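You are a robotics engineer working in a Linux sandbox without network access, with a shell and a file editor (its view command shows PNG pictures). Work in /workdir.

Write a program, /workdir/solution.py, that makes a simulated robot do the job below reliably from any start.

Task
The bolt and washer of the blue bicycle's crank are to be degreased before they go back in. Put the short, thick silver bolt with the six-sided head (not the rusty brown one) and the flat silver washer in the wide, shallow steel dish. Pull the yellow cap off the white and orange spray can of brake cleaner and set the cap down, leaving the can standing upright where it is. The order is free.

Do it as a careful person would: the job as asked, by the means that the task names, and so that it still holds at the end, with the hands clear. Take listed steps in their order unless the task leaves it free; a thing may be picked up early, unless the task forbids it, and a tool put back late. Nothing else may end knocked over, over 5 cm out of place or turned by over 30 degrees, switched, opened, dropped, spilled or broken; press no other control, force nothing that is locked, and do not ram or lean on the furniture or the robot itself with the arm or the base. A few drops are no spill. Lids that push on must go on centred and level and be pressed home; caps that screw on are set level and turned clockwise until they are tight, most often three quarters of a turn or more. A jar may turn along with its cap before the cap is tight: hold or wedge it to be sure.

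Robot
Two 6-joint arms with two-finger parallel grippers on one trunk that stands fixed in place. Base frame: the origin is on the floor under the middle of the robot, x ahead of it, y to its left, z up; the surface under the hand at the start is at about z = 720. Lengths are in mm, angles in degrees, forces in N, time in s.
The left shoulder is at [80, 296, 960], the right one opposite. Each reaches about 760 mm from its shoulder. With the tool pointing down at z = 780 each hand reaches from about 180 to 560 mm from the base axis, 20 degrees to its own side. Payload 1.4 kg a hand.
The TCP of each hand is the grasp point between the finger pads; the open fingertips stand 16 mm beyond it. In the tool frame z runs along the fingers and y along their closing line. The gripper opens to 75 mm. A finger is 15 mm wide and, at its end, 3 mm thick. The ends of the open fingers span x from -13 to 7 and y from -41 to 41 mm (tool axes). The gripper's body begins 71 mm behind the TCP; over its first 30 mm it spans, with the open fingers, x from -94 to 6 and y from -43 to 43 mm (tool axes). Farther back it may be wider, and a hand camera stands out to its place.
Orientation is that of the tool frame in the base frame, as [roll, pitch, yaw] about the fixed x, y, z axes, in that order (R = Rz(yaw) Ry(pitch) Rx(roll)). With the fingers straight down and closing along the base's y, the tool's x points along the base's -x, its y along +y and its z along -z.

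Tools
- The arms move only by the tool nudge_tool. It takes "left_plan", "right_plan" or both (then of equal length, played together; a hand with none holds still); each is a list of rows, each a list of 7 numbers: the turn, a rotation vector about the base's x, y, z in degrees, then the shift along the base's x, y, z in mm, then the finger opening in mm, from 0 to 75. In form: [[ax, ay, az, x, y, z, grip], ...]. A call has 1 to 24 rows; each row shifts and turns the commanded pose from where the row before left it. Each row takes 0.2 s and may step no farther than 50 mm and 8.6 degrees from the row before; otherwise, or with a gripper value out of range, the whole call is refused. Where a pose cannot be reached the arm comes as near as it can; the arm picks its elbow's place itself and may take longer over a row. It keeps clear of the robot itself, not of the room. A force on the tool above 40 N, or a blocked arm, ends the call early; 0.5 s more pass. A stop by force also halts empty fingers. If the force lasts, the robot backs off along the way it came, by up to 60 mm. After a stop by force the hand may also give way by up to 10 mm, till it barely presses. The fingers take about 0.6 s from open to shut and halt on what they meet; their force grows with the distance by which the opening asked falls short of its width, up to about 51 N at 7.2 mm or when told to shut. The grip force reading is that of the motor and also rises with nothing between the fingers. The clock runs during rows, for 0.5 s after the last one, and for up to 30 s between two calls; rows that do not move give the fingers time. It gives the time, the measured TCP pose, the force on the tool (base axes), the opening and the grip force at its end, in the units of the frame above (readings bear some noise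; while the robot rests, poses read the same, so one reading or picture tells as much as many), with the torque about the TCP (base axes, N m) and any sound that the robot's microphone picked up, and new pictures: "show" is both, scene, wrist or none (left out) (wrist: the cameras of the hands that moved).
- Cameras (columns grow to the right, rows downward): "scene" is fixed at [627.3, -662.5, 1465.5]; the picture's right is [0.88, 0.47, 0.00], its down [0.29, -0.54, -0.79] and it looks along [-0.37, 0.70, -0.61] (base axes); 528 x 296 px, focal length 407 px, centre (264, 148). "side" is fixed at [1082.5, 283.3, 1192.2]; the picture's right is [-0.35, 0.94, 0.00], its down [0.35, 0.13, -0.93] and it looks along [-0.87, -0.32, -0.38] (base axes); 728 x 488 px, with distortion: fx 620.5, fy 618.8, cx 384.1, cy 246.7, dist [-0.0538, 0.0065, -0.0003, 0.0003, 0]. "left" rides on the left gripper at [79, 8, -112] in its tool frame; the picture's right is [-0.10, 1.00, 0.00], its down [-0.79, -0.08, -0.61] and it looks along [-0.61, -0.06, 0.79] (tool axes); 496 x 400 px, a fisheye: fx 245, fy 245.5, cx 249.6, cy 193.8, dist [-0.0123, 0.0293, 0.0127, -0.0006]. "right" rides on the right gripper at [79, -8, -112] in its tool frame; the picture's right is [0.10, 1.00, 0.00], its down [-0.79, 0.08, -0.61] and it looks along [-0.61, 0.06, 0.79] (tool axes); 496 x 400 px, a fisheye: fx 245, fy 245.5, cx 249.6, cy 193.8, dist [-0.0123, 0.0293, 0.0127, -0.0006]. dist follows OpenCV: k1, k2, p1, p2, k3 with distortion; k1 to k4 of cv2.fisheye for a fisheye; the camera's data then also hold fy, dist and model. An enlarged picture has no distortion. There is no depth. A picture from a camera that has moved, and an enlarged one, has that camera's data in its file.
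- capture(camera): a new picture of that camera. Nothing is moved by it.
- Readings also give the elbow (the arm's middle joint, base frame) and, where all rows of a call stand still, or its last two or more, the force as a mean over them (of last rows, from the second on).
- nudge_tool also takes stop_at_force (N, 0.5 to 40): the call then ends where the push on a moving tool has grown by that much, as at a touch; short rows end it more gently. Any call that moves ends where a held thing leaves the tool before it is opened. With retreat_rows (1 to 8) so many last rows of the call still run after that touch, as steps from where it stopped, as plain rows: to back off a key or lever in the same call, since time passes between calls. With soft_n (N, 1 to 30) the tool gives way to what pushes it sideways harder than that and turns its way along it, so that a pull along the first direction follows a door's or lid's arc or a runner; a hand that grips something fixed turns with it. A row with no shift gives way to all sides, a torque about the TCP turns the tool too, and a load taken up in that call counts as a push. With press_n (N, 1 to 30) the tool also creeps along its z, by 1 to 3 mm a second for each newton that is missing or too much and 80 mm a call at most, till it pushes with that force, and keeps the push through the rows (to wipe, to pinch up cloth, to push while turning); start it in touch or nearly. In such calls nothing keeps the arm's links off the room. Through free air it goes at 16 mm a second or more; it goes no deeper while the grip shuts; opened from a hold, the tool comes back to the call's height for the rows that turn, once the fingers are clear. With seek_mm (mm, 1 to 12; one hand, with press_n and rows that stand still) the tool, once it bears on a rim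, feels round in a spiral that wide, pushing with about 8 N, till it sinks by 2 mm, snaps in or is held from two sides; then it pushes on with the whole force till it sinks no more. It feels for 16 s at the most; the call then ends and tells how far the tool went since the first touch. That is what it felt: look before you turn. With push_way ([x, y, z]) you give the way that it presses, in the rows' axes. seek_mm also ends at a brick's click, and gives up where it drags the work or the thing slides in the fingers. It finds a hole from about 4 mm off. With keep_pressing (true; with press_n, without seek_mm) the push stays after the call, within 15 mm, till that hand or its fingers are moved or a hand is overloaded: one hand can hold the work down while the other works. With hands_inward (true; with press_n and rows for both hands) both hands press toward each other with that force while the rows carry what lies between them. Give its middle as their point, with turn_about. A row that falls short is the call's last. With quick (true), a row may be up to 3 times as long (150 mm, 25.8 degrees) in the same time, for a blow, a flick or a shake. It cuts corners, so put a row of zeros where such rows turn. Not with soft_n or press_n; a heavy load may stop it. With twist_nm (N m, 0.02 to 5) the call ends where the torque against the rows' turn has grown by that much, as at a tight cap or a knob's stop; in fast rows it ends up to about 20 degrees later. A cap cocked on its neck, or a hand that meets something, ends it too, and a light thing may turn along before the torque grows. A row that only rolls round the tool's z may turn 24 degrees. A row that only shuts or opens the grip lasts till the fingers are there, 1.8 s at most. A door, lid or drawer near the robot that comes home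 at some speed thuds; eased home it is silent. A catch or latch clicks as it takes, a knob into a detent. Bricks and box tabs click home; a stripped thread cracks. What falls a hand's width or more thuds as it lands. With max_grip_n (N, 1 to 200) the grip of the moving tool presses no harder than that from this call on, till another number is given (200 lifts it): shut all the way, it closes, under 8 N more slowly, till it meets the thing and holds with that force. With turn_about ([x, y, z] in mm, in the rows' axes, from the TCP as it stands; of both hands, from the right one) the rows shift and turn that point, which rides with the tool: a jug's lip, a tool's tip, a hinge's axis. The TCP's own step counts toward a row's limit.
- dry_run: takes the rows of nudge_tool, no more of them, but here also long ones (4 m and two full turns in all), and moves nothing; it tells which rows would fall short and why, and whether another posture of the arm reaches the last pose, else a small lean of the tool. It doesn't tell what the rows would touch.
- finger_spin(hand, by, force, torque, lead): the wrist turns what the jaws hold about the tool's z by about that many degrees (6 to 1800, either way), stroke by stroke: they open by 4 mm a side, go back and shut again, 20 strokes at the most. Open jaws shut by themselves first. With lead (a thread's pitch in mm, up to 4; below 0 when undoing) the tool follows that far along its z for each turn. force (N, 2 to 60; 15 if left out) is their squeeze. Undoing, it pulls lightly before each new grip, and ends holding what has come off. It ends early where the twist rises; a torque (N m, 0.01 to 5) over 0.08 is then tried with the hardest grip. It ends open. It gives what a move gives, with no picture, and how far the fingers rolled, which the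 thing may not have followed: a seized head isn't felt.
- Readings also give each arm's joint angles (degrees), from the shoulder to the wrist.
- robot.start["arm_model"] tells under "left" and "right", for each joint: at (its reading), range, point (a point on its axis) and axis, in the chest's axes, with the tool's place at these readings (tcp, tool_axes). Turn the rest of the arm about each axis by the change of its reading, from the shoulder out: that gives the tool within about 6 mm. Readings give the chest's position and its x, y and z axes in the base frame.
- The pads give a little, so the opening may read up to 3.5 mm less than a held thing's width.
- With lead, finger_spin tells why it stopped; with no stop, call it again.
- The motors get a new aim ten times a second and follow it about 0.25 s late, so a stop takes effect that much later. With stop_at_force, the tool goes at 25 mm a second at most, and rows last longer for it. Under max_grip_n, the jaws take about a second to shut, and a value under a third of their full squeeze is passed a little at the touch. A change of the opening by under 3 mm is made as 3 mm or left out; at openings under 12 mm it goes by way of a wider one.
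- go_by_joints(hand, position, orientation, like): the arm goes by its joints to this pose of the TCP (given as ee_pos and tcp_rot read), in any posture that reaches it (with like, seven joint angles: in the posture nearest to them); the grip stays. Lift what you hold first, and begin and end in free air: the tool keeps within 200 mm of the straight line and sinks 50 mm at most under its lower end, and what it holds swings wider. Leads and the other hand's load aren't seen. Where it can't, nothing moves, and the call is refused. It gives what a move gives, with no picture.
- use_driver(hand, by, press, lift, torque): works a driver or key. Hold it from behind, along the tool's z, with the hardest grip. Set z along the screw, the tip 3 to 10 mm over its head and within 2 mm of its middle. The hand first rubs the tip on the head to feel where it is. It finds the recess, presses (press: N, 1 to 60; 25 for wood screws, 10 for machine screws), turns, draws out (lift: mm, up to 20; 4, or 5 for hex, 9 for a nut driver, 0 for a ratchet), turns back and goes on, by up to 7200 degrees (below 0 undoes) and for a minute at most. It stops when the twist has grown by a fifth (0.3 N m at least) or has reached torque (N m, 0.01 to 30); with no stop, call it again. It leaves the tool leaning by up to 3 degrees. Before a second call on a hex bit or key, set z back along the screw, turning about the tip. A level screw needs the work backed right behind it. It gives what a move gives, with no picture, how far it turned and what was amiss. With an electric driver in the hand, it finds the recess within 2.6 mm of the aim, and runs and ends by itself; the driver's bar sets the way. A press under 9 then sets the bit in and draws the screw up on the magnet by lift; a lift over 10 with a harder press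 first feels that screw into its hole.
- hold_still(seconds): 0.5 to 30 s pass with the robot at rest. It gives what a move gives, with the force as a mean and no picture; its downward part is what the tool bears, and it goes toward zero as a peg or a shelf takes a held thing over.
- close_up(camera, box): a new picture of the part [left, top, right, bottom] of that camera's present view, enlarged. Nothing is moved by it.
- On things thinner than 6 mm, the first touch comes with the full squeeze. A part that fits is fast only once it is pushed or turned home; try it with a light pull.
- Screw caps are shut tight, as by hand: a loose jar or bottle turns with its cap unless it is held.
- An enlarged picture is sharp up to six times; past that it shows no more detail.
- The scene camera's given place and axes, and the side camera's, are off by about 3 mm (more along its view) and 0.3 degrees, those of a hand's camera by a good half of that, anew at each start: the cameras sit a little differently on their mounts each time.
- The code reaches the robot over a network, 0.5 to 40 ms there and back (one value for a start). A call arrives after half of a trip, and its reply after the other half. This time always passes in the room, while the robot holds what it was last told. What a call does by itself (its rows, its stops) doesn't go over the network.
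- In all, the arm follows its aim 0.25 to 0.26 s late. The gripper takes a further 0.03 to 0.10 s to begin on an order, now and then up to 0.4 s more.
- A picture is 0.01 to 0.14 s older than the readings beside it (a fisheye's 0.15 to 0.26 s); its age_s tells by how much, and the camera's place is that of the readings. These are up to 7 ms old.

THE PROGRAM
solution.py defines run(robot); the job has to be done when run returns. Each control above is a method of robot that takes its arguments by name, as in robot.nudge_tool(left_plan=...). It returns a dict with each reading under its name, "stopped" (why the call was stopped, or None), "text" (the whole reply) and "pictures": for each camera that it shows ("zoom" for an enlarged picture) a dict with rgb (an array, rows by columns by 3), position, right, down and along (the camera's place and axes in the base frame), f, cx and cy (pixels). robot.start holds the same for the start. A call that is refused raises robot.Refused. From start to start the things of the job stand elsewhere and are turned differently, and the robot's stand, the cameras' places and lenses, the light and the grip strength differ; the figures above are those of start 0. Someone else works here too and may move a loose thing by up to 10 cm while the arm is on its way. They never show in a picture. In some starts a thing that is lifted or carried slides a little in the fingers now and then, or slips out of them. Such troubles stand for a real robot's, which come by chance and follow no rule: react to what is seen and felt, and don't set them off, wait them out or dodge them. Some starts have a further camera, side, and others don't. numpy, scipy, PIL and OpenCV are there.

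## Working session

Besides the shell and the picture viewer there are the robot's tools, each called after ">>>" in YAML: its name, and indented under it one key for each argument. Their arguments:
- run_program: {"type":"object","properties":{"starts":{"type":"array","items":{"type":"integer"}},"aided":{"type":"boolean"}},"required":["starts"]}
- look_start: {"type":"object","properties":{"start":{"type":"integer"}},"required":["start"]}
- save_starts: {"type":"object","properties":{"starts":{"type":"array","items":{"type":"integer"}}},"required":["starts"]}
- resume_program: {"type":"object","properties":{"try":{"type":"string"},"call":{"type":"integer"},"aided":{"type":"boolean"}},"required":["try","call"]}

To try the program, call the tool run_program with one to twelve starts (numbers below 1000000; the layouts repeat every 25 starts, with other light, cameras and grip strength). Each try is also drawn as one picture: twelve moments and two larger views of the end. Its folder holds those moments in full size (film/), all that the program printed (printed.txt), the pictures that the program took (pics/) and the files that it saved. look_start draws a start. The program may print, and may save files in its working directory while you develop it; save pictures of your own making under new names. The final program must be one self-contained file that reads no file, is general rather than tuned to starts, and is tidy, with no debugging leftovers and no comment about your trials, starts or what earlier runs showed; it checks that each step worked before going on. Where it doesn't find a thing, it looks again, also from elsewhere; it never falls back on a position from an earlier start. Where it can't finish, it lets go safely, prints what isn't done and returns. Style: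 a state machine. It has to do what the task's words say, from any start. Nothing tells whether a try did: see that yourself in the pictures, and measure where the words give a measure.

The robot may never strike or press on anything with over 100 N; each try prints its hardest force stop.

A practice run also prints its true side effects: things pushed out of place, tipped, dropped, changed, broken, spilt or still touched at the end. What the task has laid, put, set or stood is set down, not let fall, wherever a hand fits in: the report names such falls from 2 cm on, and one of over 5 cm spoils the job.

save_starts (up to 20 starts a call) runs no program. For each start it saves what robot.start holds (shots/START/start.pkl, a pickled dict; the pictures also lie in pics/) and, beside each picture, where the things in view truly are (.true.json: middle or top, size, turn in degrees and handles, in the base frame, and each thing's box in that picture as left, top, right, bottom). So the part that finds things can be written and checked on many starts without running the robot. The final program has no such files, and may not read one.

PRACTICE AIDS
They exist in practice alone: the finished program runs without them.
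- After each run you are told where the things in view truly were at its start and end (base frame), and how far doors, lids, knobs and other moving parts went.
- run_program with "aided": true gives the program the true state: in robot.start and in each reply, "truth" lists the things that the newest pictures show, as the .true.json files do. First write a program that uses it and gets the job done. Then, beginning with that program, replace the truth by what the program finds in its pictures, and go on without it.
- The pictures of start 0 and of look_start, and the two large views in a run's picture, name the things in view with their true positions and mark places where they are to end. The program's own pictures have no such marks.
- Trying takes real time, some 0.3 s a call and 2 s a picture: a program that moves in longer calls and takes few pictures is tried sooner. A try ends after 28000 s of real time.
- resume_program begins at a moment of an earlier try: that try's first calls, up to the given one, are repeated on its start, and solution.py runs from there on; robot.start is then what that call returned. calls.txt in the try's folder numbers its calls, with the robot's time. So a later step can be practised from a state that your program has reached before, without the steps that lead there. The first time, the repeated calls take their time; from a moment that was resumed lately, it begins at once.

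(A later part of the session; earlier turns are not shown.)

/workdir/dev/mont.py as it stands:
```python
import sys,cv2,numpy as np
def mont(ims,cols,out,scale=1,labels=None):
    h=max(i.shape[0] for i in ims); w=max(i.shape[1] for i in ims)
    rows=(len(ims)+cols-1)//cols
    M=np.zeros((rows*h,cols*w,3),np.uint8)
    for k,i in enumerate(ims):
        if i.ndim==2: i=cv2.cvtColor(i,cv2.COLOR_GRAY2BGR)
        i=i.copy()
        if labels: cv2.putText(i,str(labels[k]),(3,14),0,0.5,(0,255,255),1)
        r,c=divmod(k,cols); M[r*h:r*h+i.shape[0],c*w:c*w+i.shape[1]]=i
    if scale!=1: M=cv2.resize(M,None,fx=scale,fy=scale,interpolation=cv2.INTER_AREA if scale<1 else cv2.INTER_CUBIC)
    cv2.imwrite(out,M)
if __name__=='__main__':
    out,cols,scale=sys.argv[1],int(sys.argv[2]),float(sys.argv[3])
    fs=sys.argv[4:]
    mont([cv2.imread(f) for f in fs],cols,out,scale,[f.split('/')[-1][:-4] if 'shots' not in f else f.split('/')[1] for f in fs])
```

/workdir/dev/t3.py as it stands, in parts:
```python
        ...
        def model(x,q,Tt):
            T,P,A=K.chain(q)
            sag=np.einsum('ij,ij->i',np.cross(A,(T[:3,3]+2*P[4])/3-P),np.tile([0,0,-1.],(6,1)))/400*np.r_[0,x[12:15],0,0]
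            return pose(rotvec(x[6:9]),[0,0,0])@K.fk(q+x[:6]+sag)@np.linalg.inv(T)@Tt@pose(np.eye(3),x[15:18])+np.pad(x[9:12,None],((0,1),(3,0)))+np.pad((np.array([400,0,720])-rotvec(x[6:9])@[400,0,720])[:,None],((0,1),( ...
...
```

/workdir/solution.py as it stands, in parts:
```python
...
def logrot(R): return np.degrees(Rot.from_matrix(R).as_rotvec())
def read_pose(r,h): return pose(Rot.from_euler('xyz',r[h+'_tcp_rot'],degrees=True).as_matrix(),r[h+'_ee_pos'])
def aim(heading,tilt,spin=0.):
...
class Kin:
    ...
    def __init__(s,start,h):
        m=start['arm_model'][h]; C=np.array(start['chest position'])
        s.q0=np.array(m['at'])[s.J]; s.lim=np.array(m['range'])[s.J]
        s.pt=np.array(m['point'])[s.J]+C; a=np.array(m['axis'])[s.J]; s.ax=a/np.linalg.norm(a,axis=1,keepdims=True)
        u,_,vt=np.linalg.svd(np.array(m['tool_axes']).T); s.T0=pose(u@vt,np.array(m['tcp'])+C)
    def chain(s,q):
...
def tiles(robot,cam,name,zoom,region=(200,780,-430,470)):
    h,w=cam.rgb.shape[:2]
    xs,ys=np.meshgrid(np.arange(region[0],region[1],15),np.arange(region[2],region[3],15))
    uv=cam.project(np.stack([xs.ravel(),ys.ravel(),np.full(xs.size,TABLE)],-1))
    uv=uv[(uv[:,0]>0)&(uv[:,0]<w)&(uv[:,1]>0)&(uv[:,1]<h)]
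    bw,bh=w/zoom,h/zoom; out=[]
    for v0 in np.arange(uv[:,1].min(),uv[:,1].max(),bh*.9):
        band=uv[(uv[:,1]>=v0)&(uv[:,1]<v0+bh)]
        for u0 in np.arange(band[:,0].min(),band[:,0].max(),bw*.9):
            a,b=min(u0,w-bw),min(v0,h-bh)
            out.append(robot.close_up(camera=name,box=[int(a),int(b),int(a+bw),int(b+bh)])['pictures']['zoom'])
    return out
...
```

```bash
cd /workdir; mkdir -p parts; cat > parts/10_geometry.py <<'E'
"""Put the crank bolt and its washer in the steel dish and take the cap off the spray can.

The scene camera gives a top-down map of the speckled work top. Each picture of a hand camera is
laid on that map, which tells where the hand truly is, whatever its joints read. The things are
found by fitting their outlines to the pictures. A state machine (Job) then does the three parts.

Lengths are in mm, angles in degrees. A stance is (x, y, z, heading, tilt): the place of the TCP,
with the fingers leaning by tilt from straight down toward heading and their closing line level.
"""
import copy
import itertools
from dataclasses import dataclass

import cv2
import numpy as np
from scipy import ndimage
from scipy.optimize import least_squares
from scipy.sparse.csgraph import dijkstra
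from scipy.spatial.distance import cdist
from scipy.spatial.transform import Rotation

TABLE = 720.0
WORK_AREA = (190, 780, -420, 460)

CAN_RADIUS, CAP_FOOT, CAP_HEIGHT = 33.0, 130.0, 46.0
DISH_RADIUS, DISH_FLOOR_RADIUS, DISH_HEIGHT, DISH_FLOOR = 74.0, 62.0, 42.0, 2.0
WASHER_RADIUS, WASHER_HOLE, WASHER_HEIGHT = 11.0, 4.2, 2.0
BOLT_HEIGHT = 24.0

OPEN = 75.0
FINGERTIP = np.array([[7.0, 0.0, 16.0], [-5.0, 0.0, 16.0]])


class Trouble(Exception):
    """A step did not work out."""


# ---------------------------------------------------------------------------------- geometry

def pose(rotation, position):
    rotation = np.asarray(rotation, float)
    result = np.zeros(rotation.shape[:-2] + (4, 4))
    result[..., :3, :3], result[..., :3, 3], result[..., 3, 3] = rotation, position, 1.0
    return result


def turn(vector):
    return Rotation.from_rotvec(np.array(vector, float), degrees=True).as_matrix()


def turn_between(first, second):
    relative = second[..., :3, :3] @ np.swapaxes(first[..., :3, :3], -1, -2)
    return Rotation.from_matrix(relative).as_rotvec(degrees=True)


def moved(base, change):
    """The pose turned about its own place by change[:3] and shifted by change[3:]."""
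    return pose(turn(change[:3]) @ base[:3, :3], base[:3, 3] + change[3:])


def carry(frame, points):
    return points @ np.swapaxes(frame[..., :3, :3], -1, -2) + frame[..., None, :3, 3]


def stance_pose(stance):
    stance = np.asarray(stance, float)
    heading, tilt = np.radians(stance[..., 3]), np.radians(stance[..., 4])
    ahead = np.stack([np.cos(heading), np.sin(heading), 0 * heading], -1)
    down = np.array([0.0, 0.0, -1.0])
    sin, cos = np.sin(tilt)[..., None], np.cos(tilt)[..., None]
    x_axis, z_axis = sin * down - cos * ahead, sin * ahead + cos * down
    return pose(np.stack([x_axis, np.cross(z_axis, x_axis), z_axis], -1), stance[..., :3])


def pose_stance(frame):
    heading = np.arctan2(-frame[0, 1], frame[1, 1])
    ahead = frame[0, 2] * np.cos(heading) + frame[1, 2] * np.sin(heading)
    return np.r_[frame[:3, 3], np.degrees([heading, np.arctan2(ahead, -frame[2, 2])])]


def shifted(stance, ahead=0.0, aside=0.0, up=0.0):
    """The stance moved along its heading, to the left of it and upward."""
    result = np.array(stance, float)
    heading = np.radians(result[..., 3])
    result[..., 0] += ahead * np.cos(heading) - aside * np.sin(heading)
    result[..., 1] += ahead * np.sin(heading) + aside * np.cos(heading)
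    result[..., 2] += up
    return result


def circle(radius, count):
    angles = np.linspace(0, 2 * np.pi, count, endpoint=False)
    return radius * np.column_stack([np.cos(angles), np.sin(angles), 0 * angles])


def grid(area, step, z=TABLE):
    xs, ys = np.arange(area[0], area[1], step), np.arange(area[2], area[3], step)
    points = np.empty((len(xs), len(ys), 3), np.float32)
    points[..., 0], points[..., 1], points[..., 2] = xs[:, None], ys[None], z
    return points


def around(centre, reach):
    return centre[0] - reach, centre[0] + reach, centre[1] - reach, centre[1] + reach


E
cat > parts/20_pictures.py <<'E'
# ---------------------------------------------------------------------------------- pictures

def blur(image, sigma):
    return cv2.GaussianBlur(image, (0, 0), sigma)


def log_grey(rgb):
    return np.log(cv2.cvtColor(rgb, cv2.COLOR_RGB2GRAY).astype(np.float32) + 12)


class View:
    """A picture with its camera's lens and pose; free marks the pixels that no finger hides."""

    def __init__(self, picture):
        self.rgb = np.ascontiguousarray(picture["rgb"][..., :3], np.uint8)
        self.size = np.array(self.rgb.shape[1::-1])
        self.focal = np.array([picture["f"], picture.get("fy", picture["f"])], float)
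        self.centre = np.array([picture["cx"], picture["cy"]], float)
        self.fisheye = picture["dist"] if picture.get("model") == "fisheye" else None
        axes = np.column_stack([picture["right"], picture["down"], picture["along"]])
        self.pose = pose(Rotation.from_matrix(axes).as_matrix(), picture["position"])
        self.free = np.ones(self.rgb.shape[:2], np.uint8)
        if self.fisheye is not None:
            self.free = cv2.circle(0 * self.free, self.centre.astype(int).tolist(), 255, 1, -1)

    @property
    def place(self):
        return self.pose[:3, 3]

    def project(self, points):
        local = (points - self.place) @ self.pose[:3, :3]
        if self.fisheye is None:
            scale = 1 / np.maximum(local[..., 2], 1.0)
        else:
            radius = np.hypot(local[..., 0], local[..., 1]) + 1e-6
            angle = np.arctan2(radius, local[..., 2])
            scale = angle * np.polyval([*self.fisheye[3::-1], 1.0], angle ** 2) / radius
        return local[..., :2] * scale[..., None] * self.focal + self.centre

    def sees(self, pixels):
        inside = np.all((pixels > 1) & (pixels < self.size - 2), -1)
        index = np.clip(pixels, 0, self.size - 1).astype(int)
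        return inside & (self.free[index[..., 1], index[..., 0]] > 0)

    def sample(self, image, points):
        """The image's values at a two-dimensional array of points, and which of them are seen."""
        pixels = self.project(points).astype(np.float32)
        return cv2.remap(image, pixels, None, cv2.INTER_LINEAR), self.sees(pixels)

    def pixel_size(self, points):
        return np.linalg.norm(points - self.place, axis=-1) / self.focal[0]

    def hide(self, parts, border):
        """Mark the convex bodies as hiding what lies behind them."""
        hidden = np.zeros_like(self.free)
        for points in parts:
            pixels = np.clip(self.project(points), -5000, 5000).astype(np.int32)
            cv2.fillConvexPoly(hidden, cv2.convexHull(pixels), 1)
        self.free[cv2.dilate(hidden, np.ones((2 * border + 1,) * 2, np.uint8)) > 0] = 0


def tile_boxes(view, points, zoom):
    """Boxes of a view that, enlarged by zoom, cover these points."""
    pixels = view.project(points)
    pixels = pixels[view.sees(pixels)]
    size = (view.size if view.fisheye is None else np.full(2, view.size[0])) / zoom
    boxes = []
    while len(pixels):
        top = pixels[:, 1].min()
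        band = pixels[:, 1] < top + 0.85 * size[1]
        left = pixels[band, 0].min()
        corner = np.clip([left, top] - 0.05 * size, 0, view.size - size)
        boxes.append(np.r_[corner, corner + size].astype(int).tolist())
        pixels = pixels[~(band & (pixels[:, 0] < left + 0.85 * size[0]))]
    return boxes


class TableMap:
    """The work top's speckle seen from above, at one pixel to the millimetre."""

    AREA = (150, 900, -600, 600)
    PASSES = ((2, 15, 30, 12, 5.0), (2, 12, 7, 10, 2.5), (1, 18, 5, 18, 1.0))

    def __init__(self, tiles):
        self.points = grid(self.AREA, 1)
        self.speckle = np.zeros(self.points.shape[:2], np.float32)
        self.known = np.zeros(self.speckle.shape, bool)
        for tile in tiles:
            speckle, seen = self.flatten(tile, 1)
            self.speckle[seen & ~self.known] = speckle[seen & ~self.known]
            self.known |= seen
        self.layers = [(self.speckle.copy(), self.known.copy())]
        self.level = np.zeros(self.speckle.shape, np.float32)

    def flatten(self, view, step):
        points = self.points[::step, ::step]
        grey, seen = view.sample(log_grey(view.rgb), points)
        distance = np.linalg.norm(points - view.place, axis=-1)
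        seen &= distance ** 2 / (view.place[2] - TABLE) / view.focal[0] < 5
        weight = seen.astype(np.float32)
        fine, coarse = (blur(grey * weight, size / step) / (blur(weight, size / step) + 1e-4)
                        for size in (1.5, 9.0))
        return np.tanh((fine - coarse) / 0.12) * weight, seen

    def add(self, view):
        """Take in a located view. Where two views agree, they show the top itself."""
        speckle, seen = self.flatten(view, 1)
        fresh = seen & (self.level < 0.5) & (~self.known | (len(self.layers) > 1))
        self.speckle[fresh] = speckle[fresh]
        self.known |= seen
        for other, other_seen in self.layers:
            energy = blur(speckle ** 2, 7) * blur(other ** 2, 7)
            agreement = blur(speckle * other, 7) / np.sqrt(energy + 1e-6) * (seen & other_seen)
            better = agreement > np.maximum(self.level, 0.5)
            self.speckle[better] = (speckle[better] + other[better]) / 2
            self.level = np.maximum(self.level, agreement)
        self.layers.append((speckle, seen))

    def match(self, view, step, half, search, stride):
        """Pairs of points: where patches of the view seem to lie, and where the map has them."""
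        speckle, seen = self.flatten(view, step)
        reference, known = self.speckle[::step, ::step], self.known[::step, ::step]
        usable = (cv2.blur(seen.astype(np.float32), (2 * half + 1,) * 2) > 0.8) & known
        wide, pairs = half + search, []
        for i, j in itertools.product(*(range(wide, n - wide, stride) for n in speckle.shape)):
            if not usable[i, j]:
                continue
            fit = cv2.matchTemplate(reference[i - wide:i + wide + 1, j - wide:j + wide + 1],
                                    speckle[i - half:i + half + 1, j - half:j + half + 1],
                                    cv2.TM_CCOEFF_NORMED)
            _, best, _, (b, a) = cv2.minMaxLoc(fit)
            if best > 0.4 and 0 < a < 2 * search and 0 < b < 2 * search:
                offset = [a + peak_offset(*fit[a - 1:a + 2, b]), b + peak_offset(*fit[a, b - 1:b + 2])]
                seeming = self.points[i * step, j * step]
                pairs.append([seeming, seeming + step * np.r_[np.array(offset) - search, 0]])
        return np.array(pairs, float).reshape(-1, 2, 3)

    def locate(self, view, roughly_known):
        """Correct the view's pose so that its picture lies on the map; tell whether that worked."""
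        trial = copy.copy(view)
        for step, half, search, stride, tolerance in self.PASSES[roughly_known:]:
            pairs = self.match(trial, step, half, search, stride)
            if len(pairs) < 12:
                return False
            _, good = cv2.findHomography(pairs[:, 0, :2], pairs[:, 1, :2], cv2.RANSAC, tolerance)
            if good is None or good.sum() < 12:
                return False
            pairs = pairs[good.ravel() > 0]
            rays = pairs[:, 0] - trial.place

            def misfit(change):
                turned, place = rays @ turn(change[:3]).T, trial.place + change[3:]
                hits = place + turned * (TABLE - place[2]) / turned[:, 2:]
                return np.r_[(hits - pairs[:, 1])[:, :2].ravel(), 0.02 * change]

            fit = least_squares(misfit, np.zeros(6), loss="soft_l1", f_scale=tolerance / 3)
            trial.pose = moved(trial.pose, fit.x)
        doubt = np.sqrt(np.diag(np.linalg.inv(fit.jac.T @ fit.jac)))
        if len(pairs) < 20 or doubt[:3].max() > 1.0:
            return False
        view.pose = trial.pose
        return True

    def share_level(self, centres, radius):
        """Which share of the discs around these places is known to be the top itself."""
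        share = cv2.blur((self.level > 0.5).astype(np.float32), (int(2 * radius) + 1,) * 2)
        index = np.atleast_2d(centres)[:, :2] - [self.AREA[0], self.AREA[2]]
        return ndimage.map_coordinates(share, index.T, order=0)


def peak_offset(before, peak, after):
    return 0.5 * (before - after) / (before - 2 * peak + after - 1e-9)


E
cat > parts/40_arm.py <<'E'
# ---------------------------------------------------------------------------------- the arms

FINGER_PROFILE = ((16, -5, 3), (8, -12, 5), (-2, -21, 7), (-13, -31, 12), (-25, -42, 18),
                  (-36, -55, 23), (-45, -72, 28), (-52, -94, 29))
HAND_BALLS = np.array(
    [(x, y, z, 0) for x in np.linspace(-94, 7, 7) for y in np.linspace(-45, 45, 7) for z in (-55, -82)]
    + [(-88, 0, -98, 16), (-44, 0, -95, 32), (-44, 0, -120, 32), (88, 0, -120, 19)]
    + [(x, 0, -121, 8) for x in (0, 20, 40, 60)], float)


def finger_points(opening, side):
    """Points on one finger in the tool frame; its profile gives (z, least x, thickness)."""
    return np.array([(x, side * (opening / 2 + y), z) for z, least, thick in FINGER_PROFILE
                     for x in np.linspace(least, 7, int((7 - least) / 14) + 2) for y in (0, thick)])


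def hand_parts(opening):
    palm = HAND_BALLS[HAND_BALLS[:, 3] == 0, :3]
    stem = np.vstack([circle(32, 12) + (-44, 0, z) for z in (-82, -100, -130, -160)])
    fingers = [finger_points(opening, side) for side in (-1, 1)]
    return [palm, stem] + [f[f[:, 2] >= -13] for f in fingers] + [f[f[:, 2] <= -13] for f in fingers]


class Kinematics:
    """A six-joint arm: a turntable, three pitch joints, then the wrist's yaw and roll."""

    JOINTS = [0, 1, 3, 4, 5, 6]
    SQUARE = np.array([0.0, 0.0, 90.0, 0.0, 90.0, 0.0])

    def __init__(self, model, chest):
        self.at = np.array(model["at"])[self.JOINTS]
        self.limits = np.array(model["range"])[self.JOINTS]
        self.pivots = np.array(model["point"])[self.JOINTS] + chest
        self.axes = np.array(model["axis"])[self.JOINTS]
        self.tool = pose(Rotation.from_matrix(np.array(model["tool_axes"]).T).as_matrix(),
                         np.array(model["tcp"]) + chest)
        links = self.links(self.SQUARE[None])[:, 0]
        pivots = np.array([carry(link, pivot[None])[0] for link, pivot in zip(links, self.pivots)])
        axes = np.einsum("nij,nj->ni", links[:, :3, :3], self.axes)
        flat = pivots[:, 0] + 1j * pivots[:, 2]
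        self.base = pivots[0, :2]
        self.shoulder = flat[1] - self.base[0]
        self.upper, self.fore = flat[2] - flat[1], flat[3] - flat[2]
        self.wrist_length = pivots[4, 0] - pivots[3, 0]
        self.wrist = carry(np.linalg.inv(links[5] @ self.tool), np.r_[pivots[4, :2], pivots[5, 2]][None])
        self.signs = np.sign([axes[0, 2], axes[1, 1], axes[2, 1], axes[3, 1], axes[4, 2], axes[5, 0]])

    def links(self, joints):
        frame, frames = np.eye(4), []
        for pivot, axis, change in zip(self.pivots, self.axes, (joints - self.at).T):
            rotation = turn(change[:, None] * axis)
            frame = frame @ pose(rotation, pivot - rotation @ pivot)
            frames.append(frame)
        return np.array(frames)

    def forward(self, joints):
        return self.links(joints)[5] @ self.tool

    def inverse(self, frames):
        """The joints for these tool poses, the mm of reach to spare, and balls that hold the arm."""
        wrist = carry(frames, self.wrist)[:, 0]
        outward = wrist[:, 0] - self.base[0] + 1j * (wrist[:, 1] - self.base[1])
        swing = np.angle(outward)
        local = np.swapaxes(turn(np.outer(np.degrees(swing), [0, 0, 1])), 1, 2) @ frames[:, :3, :3]
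        pitch, yaw = np.arctan2(-local[:, 2, 2], local[:, 0, 2]), np.arcsin(np.clip(local[:, 1, 2], -1, 1))
        roll = np.arctan2(local[:, 1, 0], local[:, 1, 1])
        forward = np.exp(-1j * pitch)
        hand = abs(outward) + 1j * wrist[:, 2]
        span = hand - self.wrist_length * forward - self.shoulder
        upper, fore = abs(self.upper), abs(self.fore)
        cosine = (upper ** 2 + abs(span) ** 2 - fore ** 2) / (2 * upper * abs(span))
        elbow = upper * np.exp(1j * (np.angle(span) + np.arccos(np.clip(cosine, -1, 1))))
        first, second = -np.angle(elbow / self.upper), -np.angle((span - elbow) / self.fore)
        angles = np.column_stack([swing, first, second - first, pitch - second, yaw, roll])
        middles = [hand, hand + 45j * forward, hand - self.wrist_length * forward / 2]
        middles += [self.shoulder + elbow + share * (span - elbow) for share in (1, 0.8, 0.6, 0.4, 0.2, 0)]
        middles = np.column_stack(middles)
        level = middles.real * np.exp(1j * swing)[:, None]
        radii = np.broadcast_to([38.0, 44.0, 42.0, 50.0] + [42.0] * 5, level.shape)
        balls = np.stack([level.real + self.base[0], level.imag + self.base[1], middles.imag, radii], -1)
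        return self.SQUARE + self.signs * np.degrees(angles), upper + fore - abs(span), balls


class Arm:
    """One arm: its readings, what the pictures tell of their error, and its moves."""

    PRIOR = np.r_[[3.0] * 6, [0.4] * 3, 6.0, 6.0, 1.5]
    PIVOT = pose(np.eye(3), [450.0, 0.0, TABLE])

    def __init__(self, rig, name):
        start = rig.robot.start
        self.rig, self.name, self.side = rig, name, 1 if name == "left" else -1
        self.model = Kinematics(start["arm_model"][name], np.array(start["chest position"]))
        self.mount = np.linalg.inv(self.reading) @ View(start["pictures"][name]).pose
        self.offsets, self.frame = np.zeros(6), np.eye(4)
        self.sightings = []
        self.grip = OPEN

    @property
    def reading(self):
        angles = self.rig.state[self.name + "_tcp_rot"]
        return pose(Rotation.from_euler("xyz", angles, degrees=True).as_matrix(),
                    self.rig.state[self.name + "_ee_pos"])

    @property
    def width(self):
        return self.rig.state[self.name + "_gripper_width"]

    @property
    def joints(self):
        return self.model.inverse(self.reading[None])[0][0]

    @property
    def pose(self):
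        return self.frame @ self.model.forward(self.joints[None] + self.offsets)[0]

    @property
    def stance(self):
        return pose_stance(self.pose)

    def learn(self, true_pose):
        """Fit the joints' offsets to all sightings, and make the newest one hold exactly."""
        self.sightings.append((self.joints, true_pose))
        joints, seen = (np.array(column) for column in zip(*self.sightings))

        def misfit(errors):
            frame = moved(self.PIVOT, errors[6:]) @ np.linalg.inv(self.PIVOT)
            expected = frame @ self.model.forward(joints + errors[:6])
            return np.r_[(expected - seen)[:, :3, 3].ravel(), 4 * turn_between(seen, expected).ravel(),
                         errors / self.PRIOR]

        self.offsets = least_squares(misfit, np.r_[self.offsets, np.zeros(6)], loss="soft_l1").x[:6]
        self.frame = true_pose @ np.linalg.inv(self.model.forward(joints[-1:] + self.offsets)[0])

    def solve(self, frames):
        """For true poses: the joints to ask for, how far they are from any limit, the arm's balls."""
        joints, reach, balls = self.model.inverse(np.linalg.inv(self.frame) @ frames)
        joints = joints - self.offsets
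        spare = np.minimum(joints - self.model.limits[:, 0], self.model.limits[:, 1] - joints).min(1)
        balls[..., :3] = carry(self.frame, balls[..., :3])
        return joints, np.minimum(spare, reach / 2), balls

    def rows(self, stances, step=35.0, start=None):
        """Rows that lead from where the hand is through these stances."""
        frames = self.model.forward(self.solve(stance_pose(np.atleast_2d(stances)))[0])
        last, rows = self.model.forward(self.joints[None])[0] if start is None else start, []
        for frame in frames:
            change = np.r_[turn_between(last, frame), frame[:3, 3] - last[:3, 3]]
            count = int(max(np.linalg.norm(change[:3]) / 7, np.linalg.norm(change[3:]) / step)) + 1
            rows += [np.r_[change / count, self.grip].tolist()] * count
            last = frame
        return rows

    def still(self, count):
        return [[0.0] * 6 + [float(self.grip)]] * count

    def play(self, rows, **options):
        """Run rows; tell why they were stopped, if they were."""
        for first in range(0, len(rows), 24):
            stopped = self.rig.nudge(**{self.name + "_plan": rows[first:first + 24]}, **options)
            if stopped:
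                return stopped
        return None


E
cat > parts/50_rig.py <<'E'
class Rig:
    """The robot with its newest readings, its two arms and its cameras."""

    def __init__(self, robot):
        self.robot, self.state = robot, dict(robot.start)
        self.scene = View(robot.start["pictures"]["scene"])
        self.left, self.right = Arm(self, "left"), Arm(self, "right")
        self.map = None

    def nudge(self, **arguments):
        reply = self.robot.nudge_tool(**arguments)
        self.state.update(reply)
        return reply["stopped"]

    def enlarge(self, camera, box):
        return View(self.robot.close_up(camera=camera, box=box)["pictures"]["zoom"])

    def scene_tiles(self, area, zoom):
        points = grid(area, 10).reshape(-1, 3)
        return [self.enlarge("scene", box) for box in tile_boxes(self.scene, points, zoom)]

    def as_hand_view(self, arm, view, border):
        view.pose = arm.pose @ arm.mount
        view.hide([carry(arm.pose, part) for part in hand_parts(arm.width)], border)
        return view

    def look(self, arm):
        """A picture of the hand's camera, and whether it told where the hand truly is."""
        view = View(self.robot.capture(camera=arm.name)["pictures"][arm.name])
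        self.as_hand_view(arm, view, 5)
        located = (arm.sightings and self.map.locate(view, True)) or self.map.locate(view, False)
        if located:
            arm.learn(view.pose @ np.linalg.inv(arm.mount))
        return view, located

    def hand_tiles(self, arm, view, points, zoom):
        return [self.as_hand_view(arm, self.enlarge(arm.name, box), 8)
                for box in tile_boxes(view, points, zoom)]


E
cat > dev/e3.py <<'E'
import pickle
def run(robot):
    rig=Rig(robot); D={'start':robot.start,'hand':[]}
    D['scene']=rig.scene_tiles(WORK_AREA,3)
    rig.map=TableMap(D['scene'])
    for st in [(300,300,965,0,10),(330,150,965,-20,15),(450,220,965,-10,30)]:
        for arm in (rig.left,rig.right):
            s=np.array(st)*[1,arm.side,1,arm.side,1]
            stop=arm.play(arm.rows([s])+arm.still(2))
            if stop: print(stop)
        for arm in (rig.left,rig.right):
            v,ok=rig.look(arm)
            if ok: rig.map.add(v)
            else: print('not located',arm.name,st)
            P=grid(WORK_AREA,10).reshape(-1,3); P=P[v.pixel_size(P)<1.9]
            tips=View(robot.close_up(camera=arm.name,box=[165,120,335,200])['pictures']['zoom'])
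            D['hand'].append(dict(arm=arm.name,view=v,ok=ok,tiles=rig.hand_tiles(arm,v,P,3),pose=arm.pose,mount=arm.mount,tips=tips,width=arm.width))
    def strip(o):
        if isinstance(o,View): return ('View',o.__dict__)
        if isinstance(o,dict): return {k:strip(v) for k,v in o.items()}
        if isinstance(o,list): return [strip(v) for v in o]
        return o
    pickle.dump(strip(D),open('log.pkl','wb'))
E
cat > dev/load.py <<'E'
import glob,pickle,json,time,sys
for f in sorted(glob.glob('/workdir/parts/*.py')): exec(compile(open(f).read(),f,'exec'))
exec(open('/workdir/dev/mont.py').read().split("if __name__")[0])
np.set_printoptions(suppress=True,linewidth=200,precision=2)
def unstrip(o):
    if isinstance(o,tuple) and len(o)==2 and isinstance(o[0],str) and o[0]=='View':
        v=View.__new__(View); v.__dict__.update(o[1]); return v
    if isinstance(o,dict): return {k:unstrip(v) for k,v in o.items()}
    if isinstance(o,list): return [unstrip(v) for v in o]
    return o
def load(run): return unstrip(pickle.load(open(run+'/log.pkl','rb')))
def truth(n):
    th={}
    for f in glob.glob(f'/workdir/shots/{n%25}/pics/*.true.json'):
        for t in json.load(open(f))['things']: th[t['name']]=np.array(t['centre'])
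    return th
class Fake:
    def __init__(s,n): s.start=pickle.load(open(f'/workdir/shots/{n}/start.pkl','rb'))
E
cat > dev/t4.py <<'E'
exec(open('dev/load.py').read())
for n in (0,5):
    rig=Rig(Fake(n))
    for a in (rig.left,rig.right):
        print(a.joints,np.array(rig.state[a.name+'_joint angles'])[Kinematics.JOINTS],a.stance)
        q=np.random.uniform([-50,0,70,-60,30,-100],[50,60,150,80,150,100],(200,6))
        q2=a.model.inverse(a.model.forward(q))[0]; print(np.percentile(np.abs(q2-q),90,axis=0), np.abs((a.model.forward(q2)-a.model.forward(q))[:,:3,3]).max())
        for st in [(300,300,965,0,10),(330,150,965,-20,15),(450,220,965,-10,30)]:
            s=np.array(st)*[1,a.side,1,a.side,1]; print(a.solve(stance_pose(s[None]))[:2])
    print(len(tile_boxes(rig.scene,grid(WORK_AREA,10).reshape(-1,3),3)))
E
python3 dev/t4.py; cat parts/*.py dev/e3.py > solution.py
```

```text
[10.99  6.25 95.15 78.67 90.39 10.89] [11.   6.3 95.1 78.7 90.4 10.9] [311.15 243.92 992.4   -0.1    0.  ]
[0.01 0.01 0.01 0.01 0.01 0.01] 0.06686950152482041
(array([[ -0.  ,  -6.58, 113.27,  63.31,  90.  ,  -0.  ]]), array([24.69]))
(array([[ 29.07,   3.84, 103.28,  58.07,  92.34,   8.76]]), array([29.93]))
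(array([[11.79,  9.85, 99.57, 40.59, 90.9 ,  1.55]]), array([47.41]))
[-24.     5.96  95.76  77.96  90.73 -23.6 ] [-24.    6.   95.8  77.9  90.8 -23.6] [ 289.97 -424.01  991.11   -0.39   -0.01]
[0.01 0.02 0.03 0.03 0.01 0.01] 0.19330137549059145
(array([[ -0.  ,  -6.6 , 113.26,  63.34,  90.  ,  -0.  ]]), array([24.66]))
(array([[ 29.07,   3.81, 103.28,  58.08,  92.34,   8.76]]), array([29.92]))
(array([[11.79,  9.83, 99.58, 40.6 , 90.9 ,  1.55]]), array([47.4]))
6
[39.76  8.96 83.52 88.28 90.29 39.46] [39.8  9.  83.5 88.3 90.3 39.5] [ 251.35  105.55 1030.21   -0.31   -0.41]
[0.01 0.02 0.02 0.01 0.01 0.01] 0.12678499615003602
(array([[ -0.02,  -6.63, 113.34,  63.29,  90.  ,  -0.02]]), array([24.71]))
(array([[ 29.07,   3.78, 103.37,  58.03,  92.34,   8.76]]), array([29.97]))
(array([[11.79,  9.8 , 99.67, 40.55, 90.89,  1.55]]), array([47.45]))
[-33.46   4.16  98.14  77.26  90.67 -33.36] [-33.5   4.2  98.   77.4  90.7 -33.4] [ 259.59 -463.25  989.6    -0.11    0.  ]
[0.01 0.01 0.01 0.01 0.01 0.01] 0.06036498669499224
(array([[  0.03,  -6.61, 113.34,  63.26,  90.01,   0.03]]), array([24.74]))
(array([[ 29.1 ,   3.82, 103.34,  58.01,  92.35,   8.8 ]]), array([29.99]))
(array([[11.82,  9.83, 99.65, 40.53, 90.91,  1.58]]), array([47.47]))
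9
```

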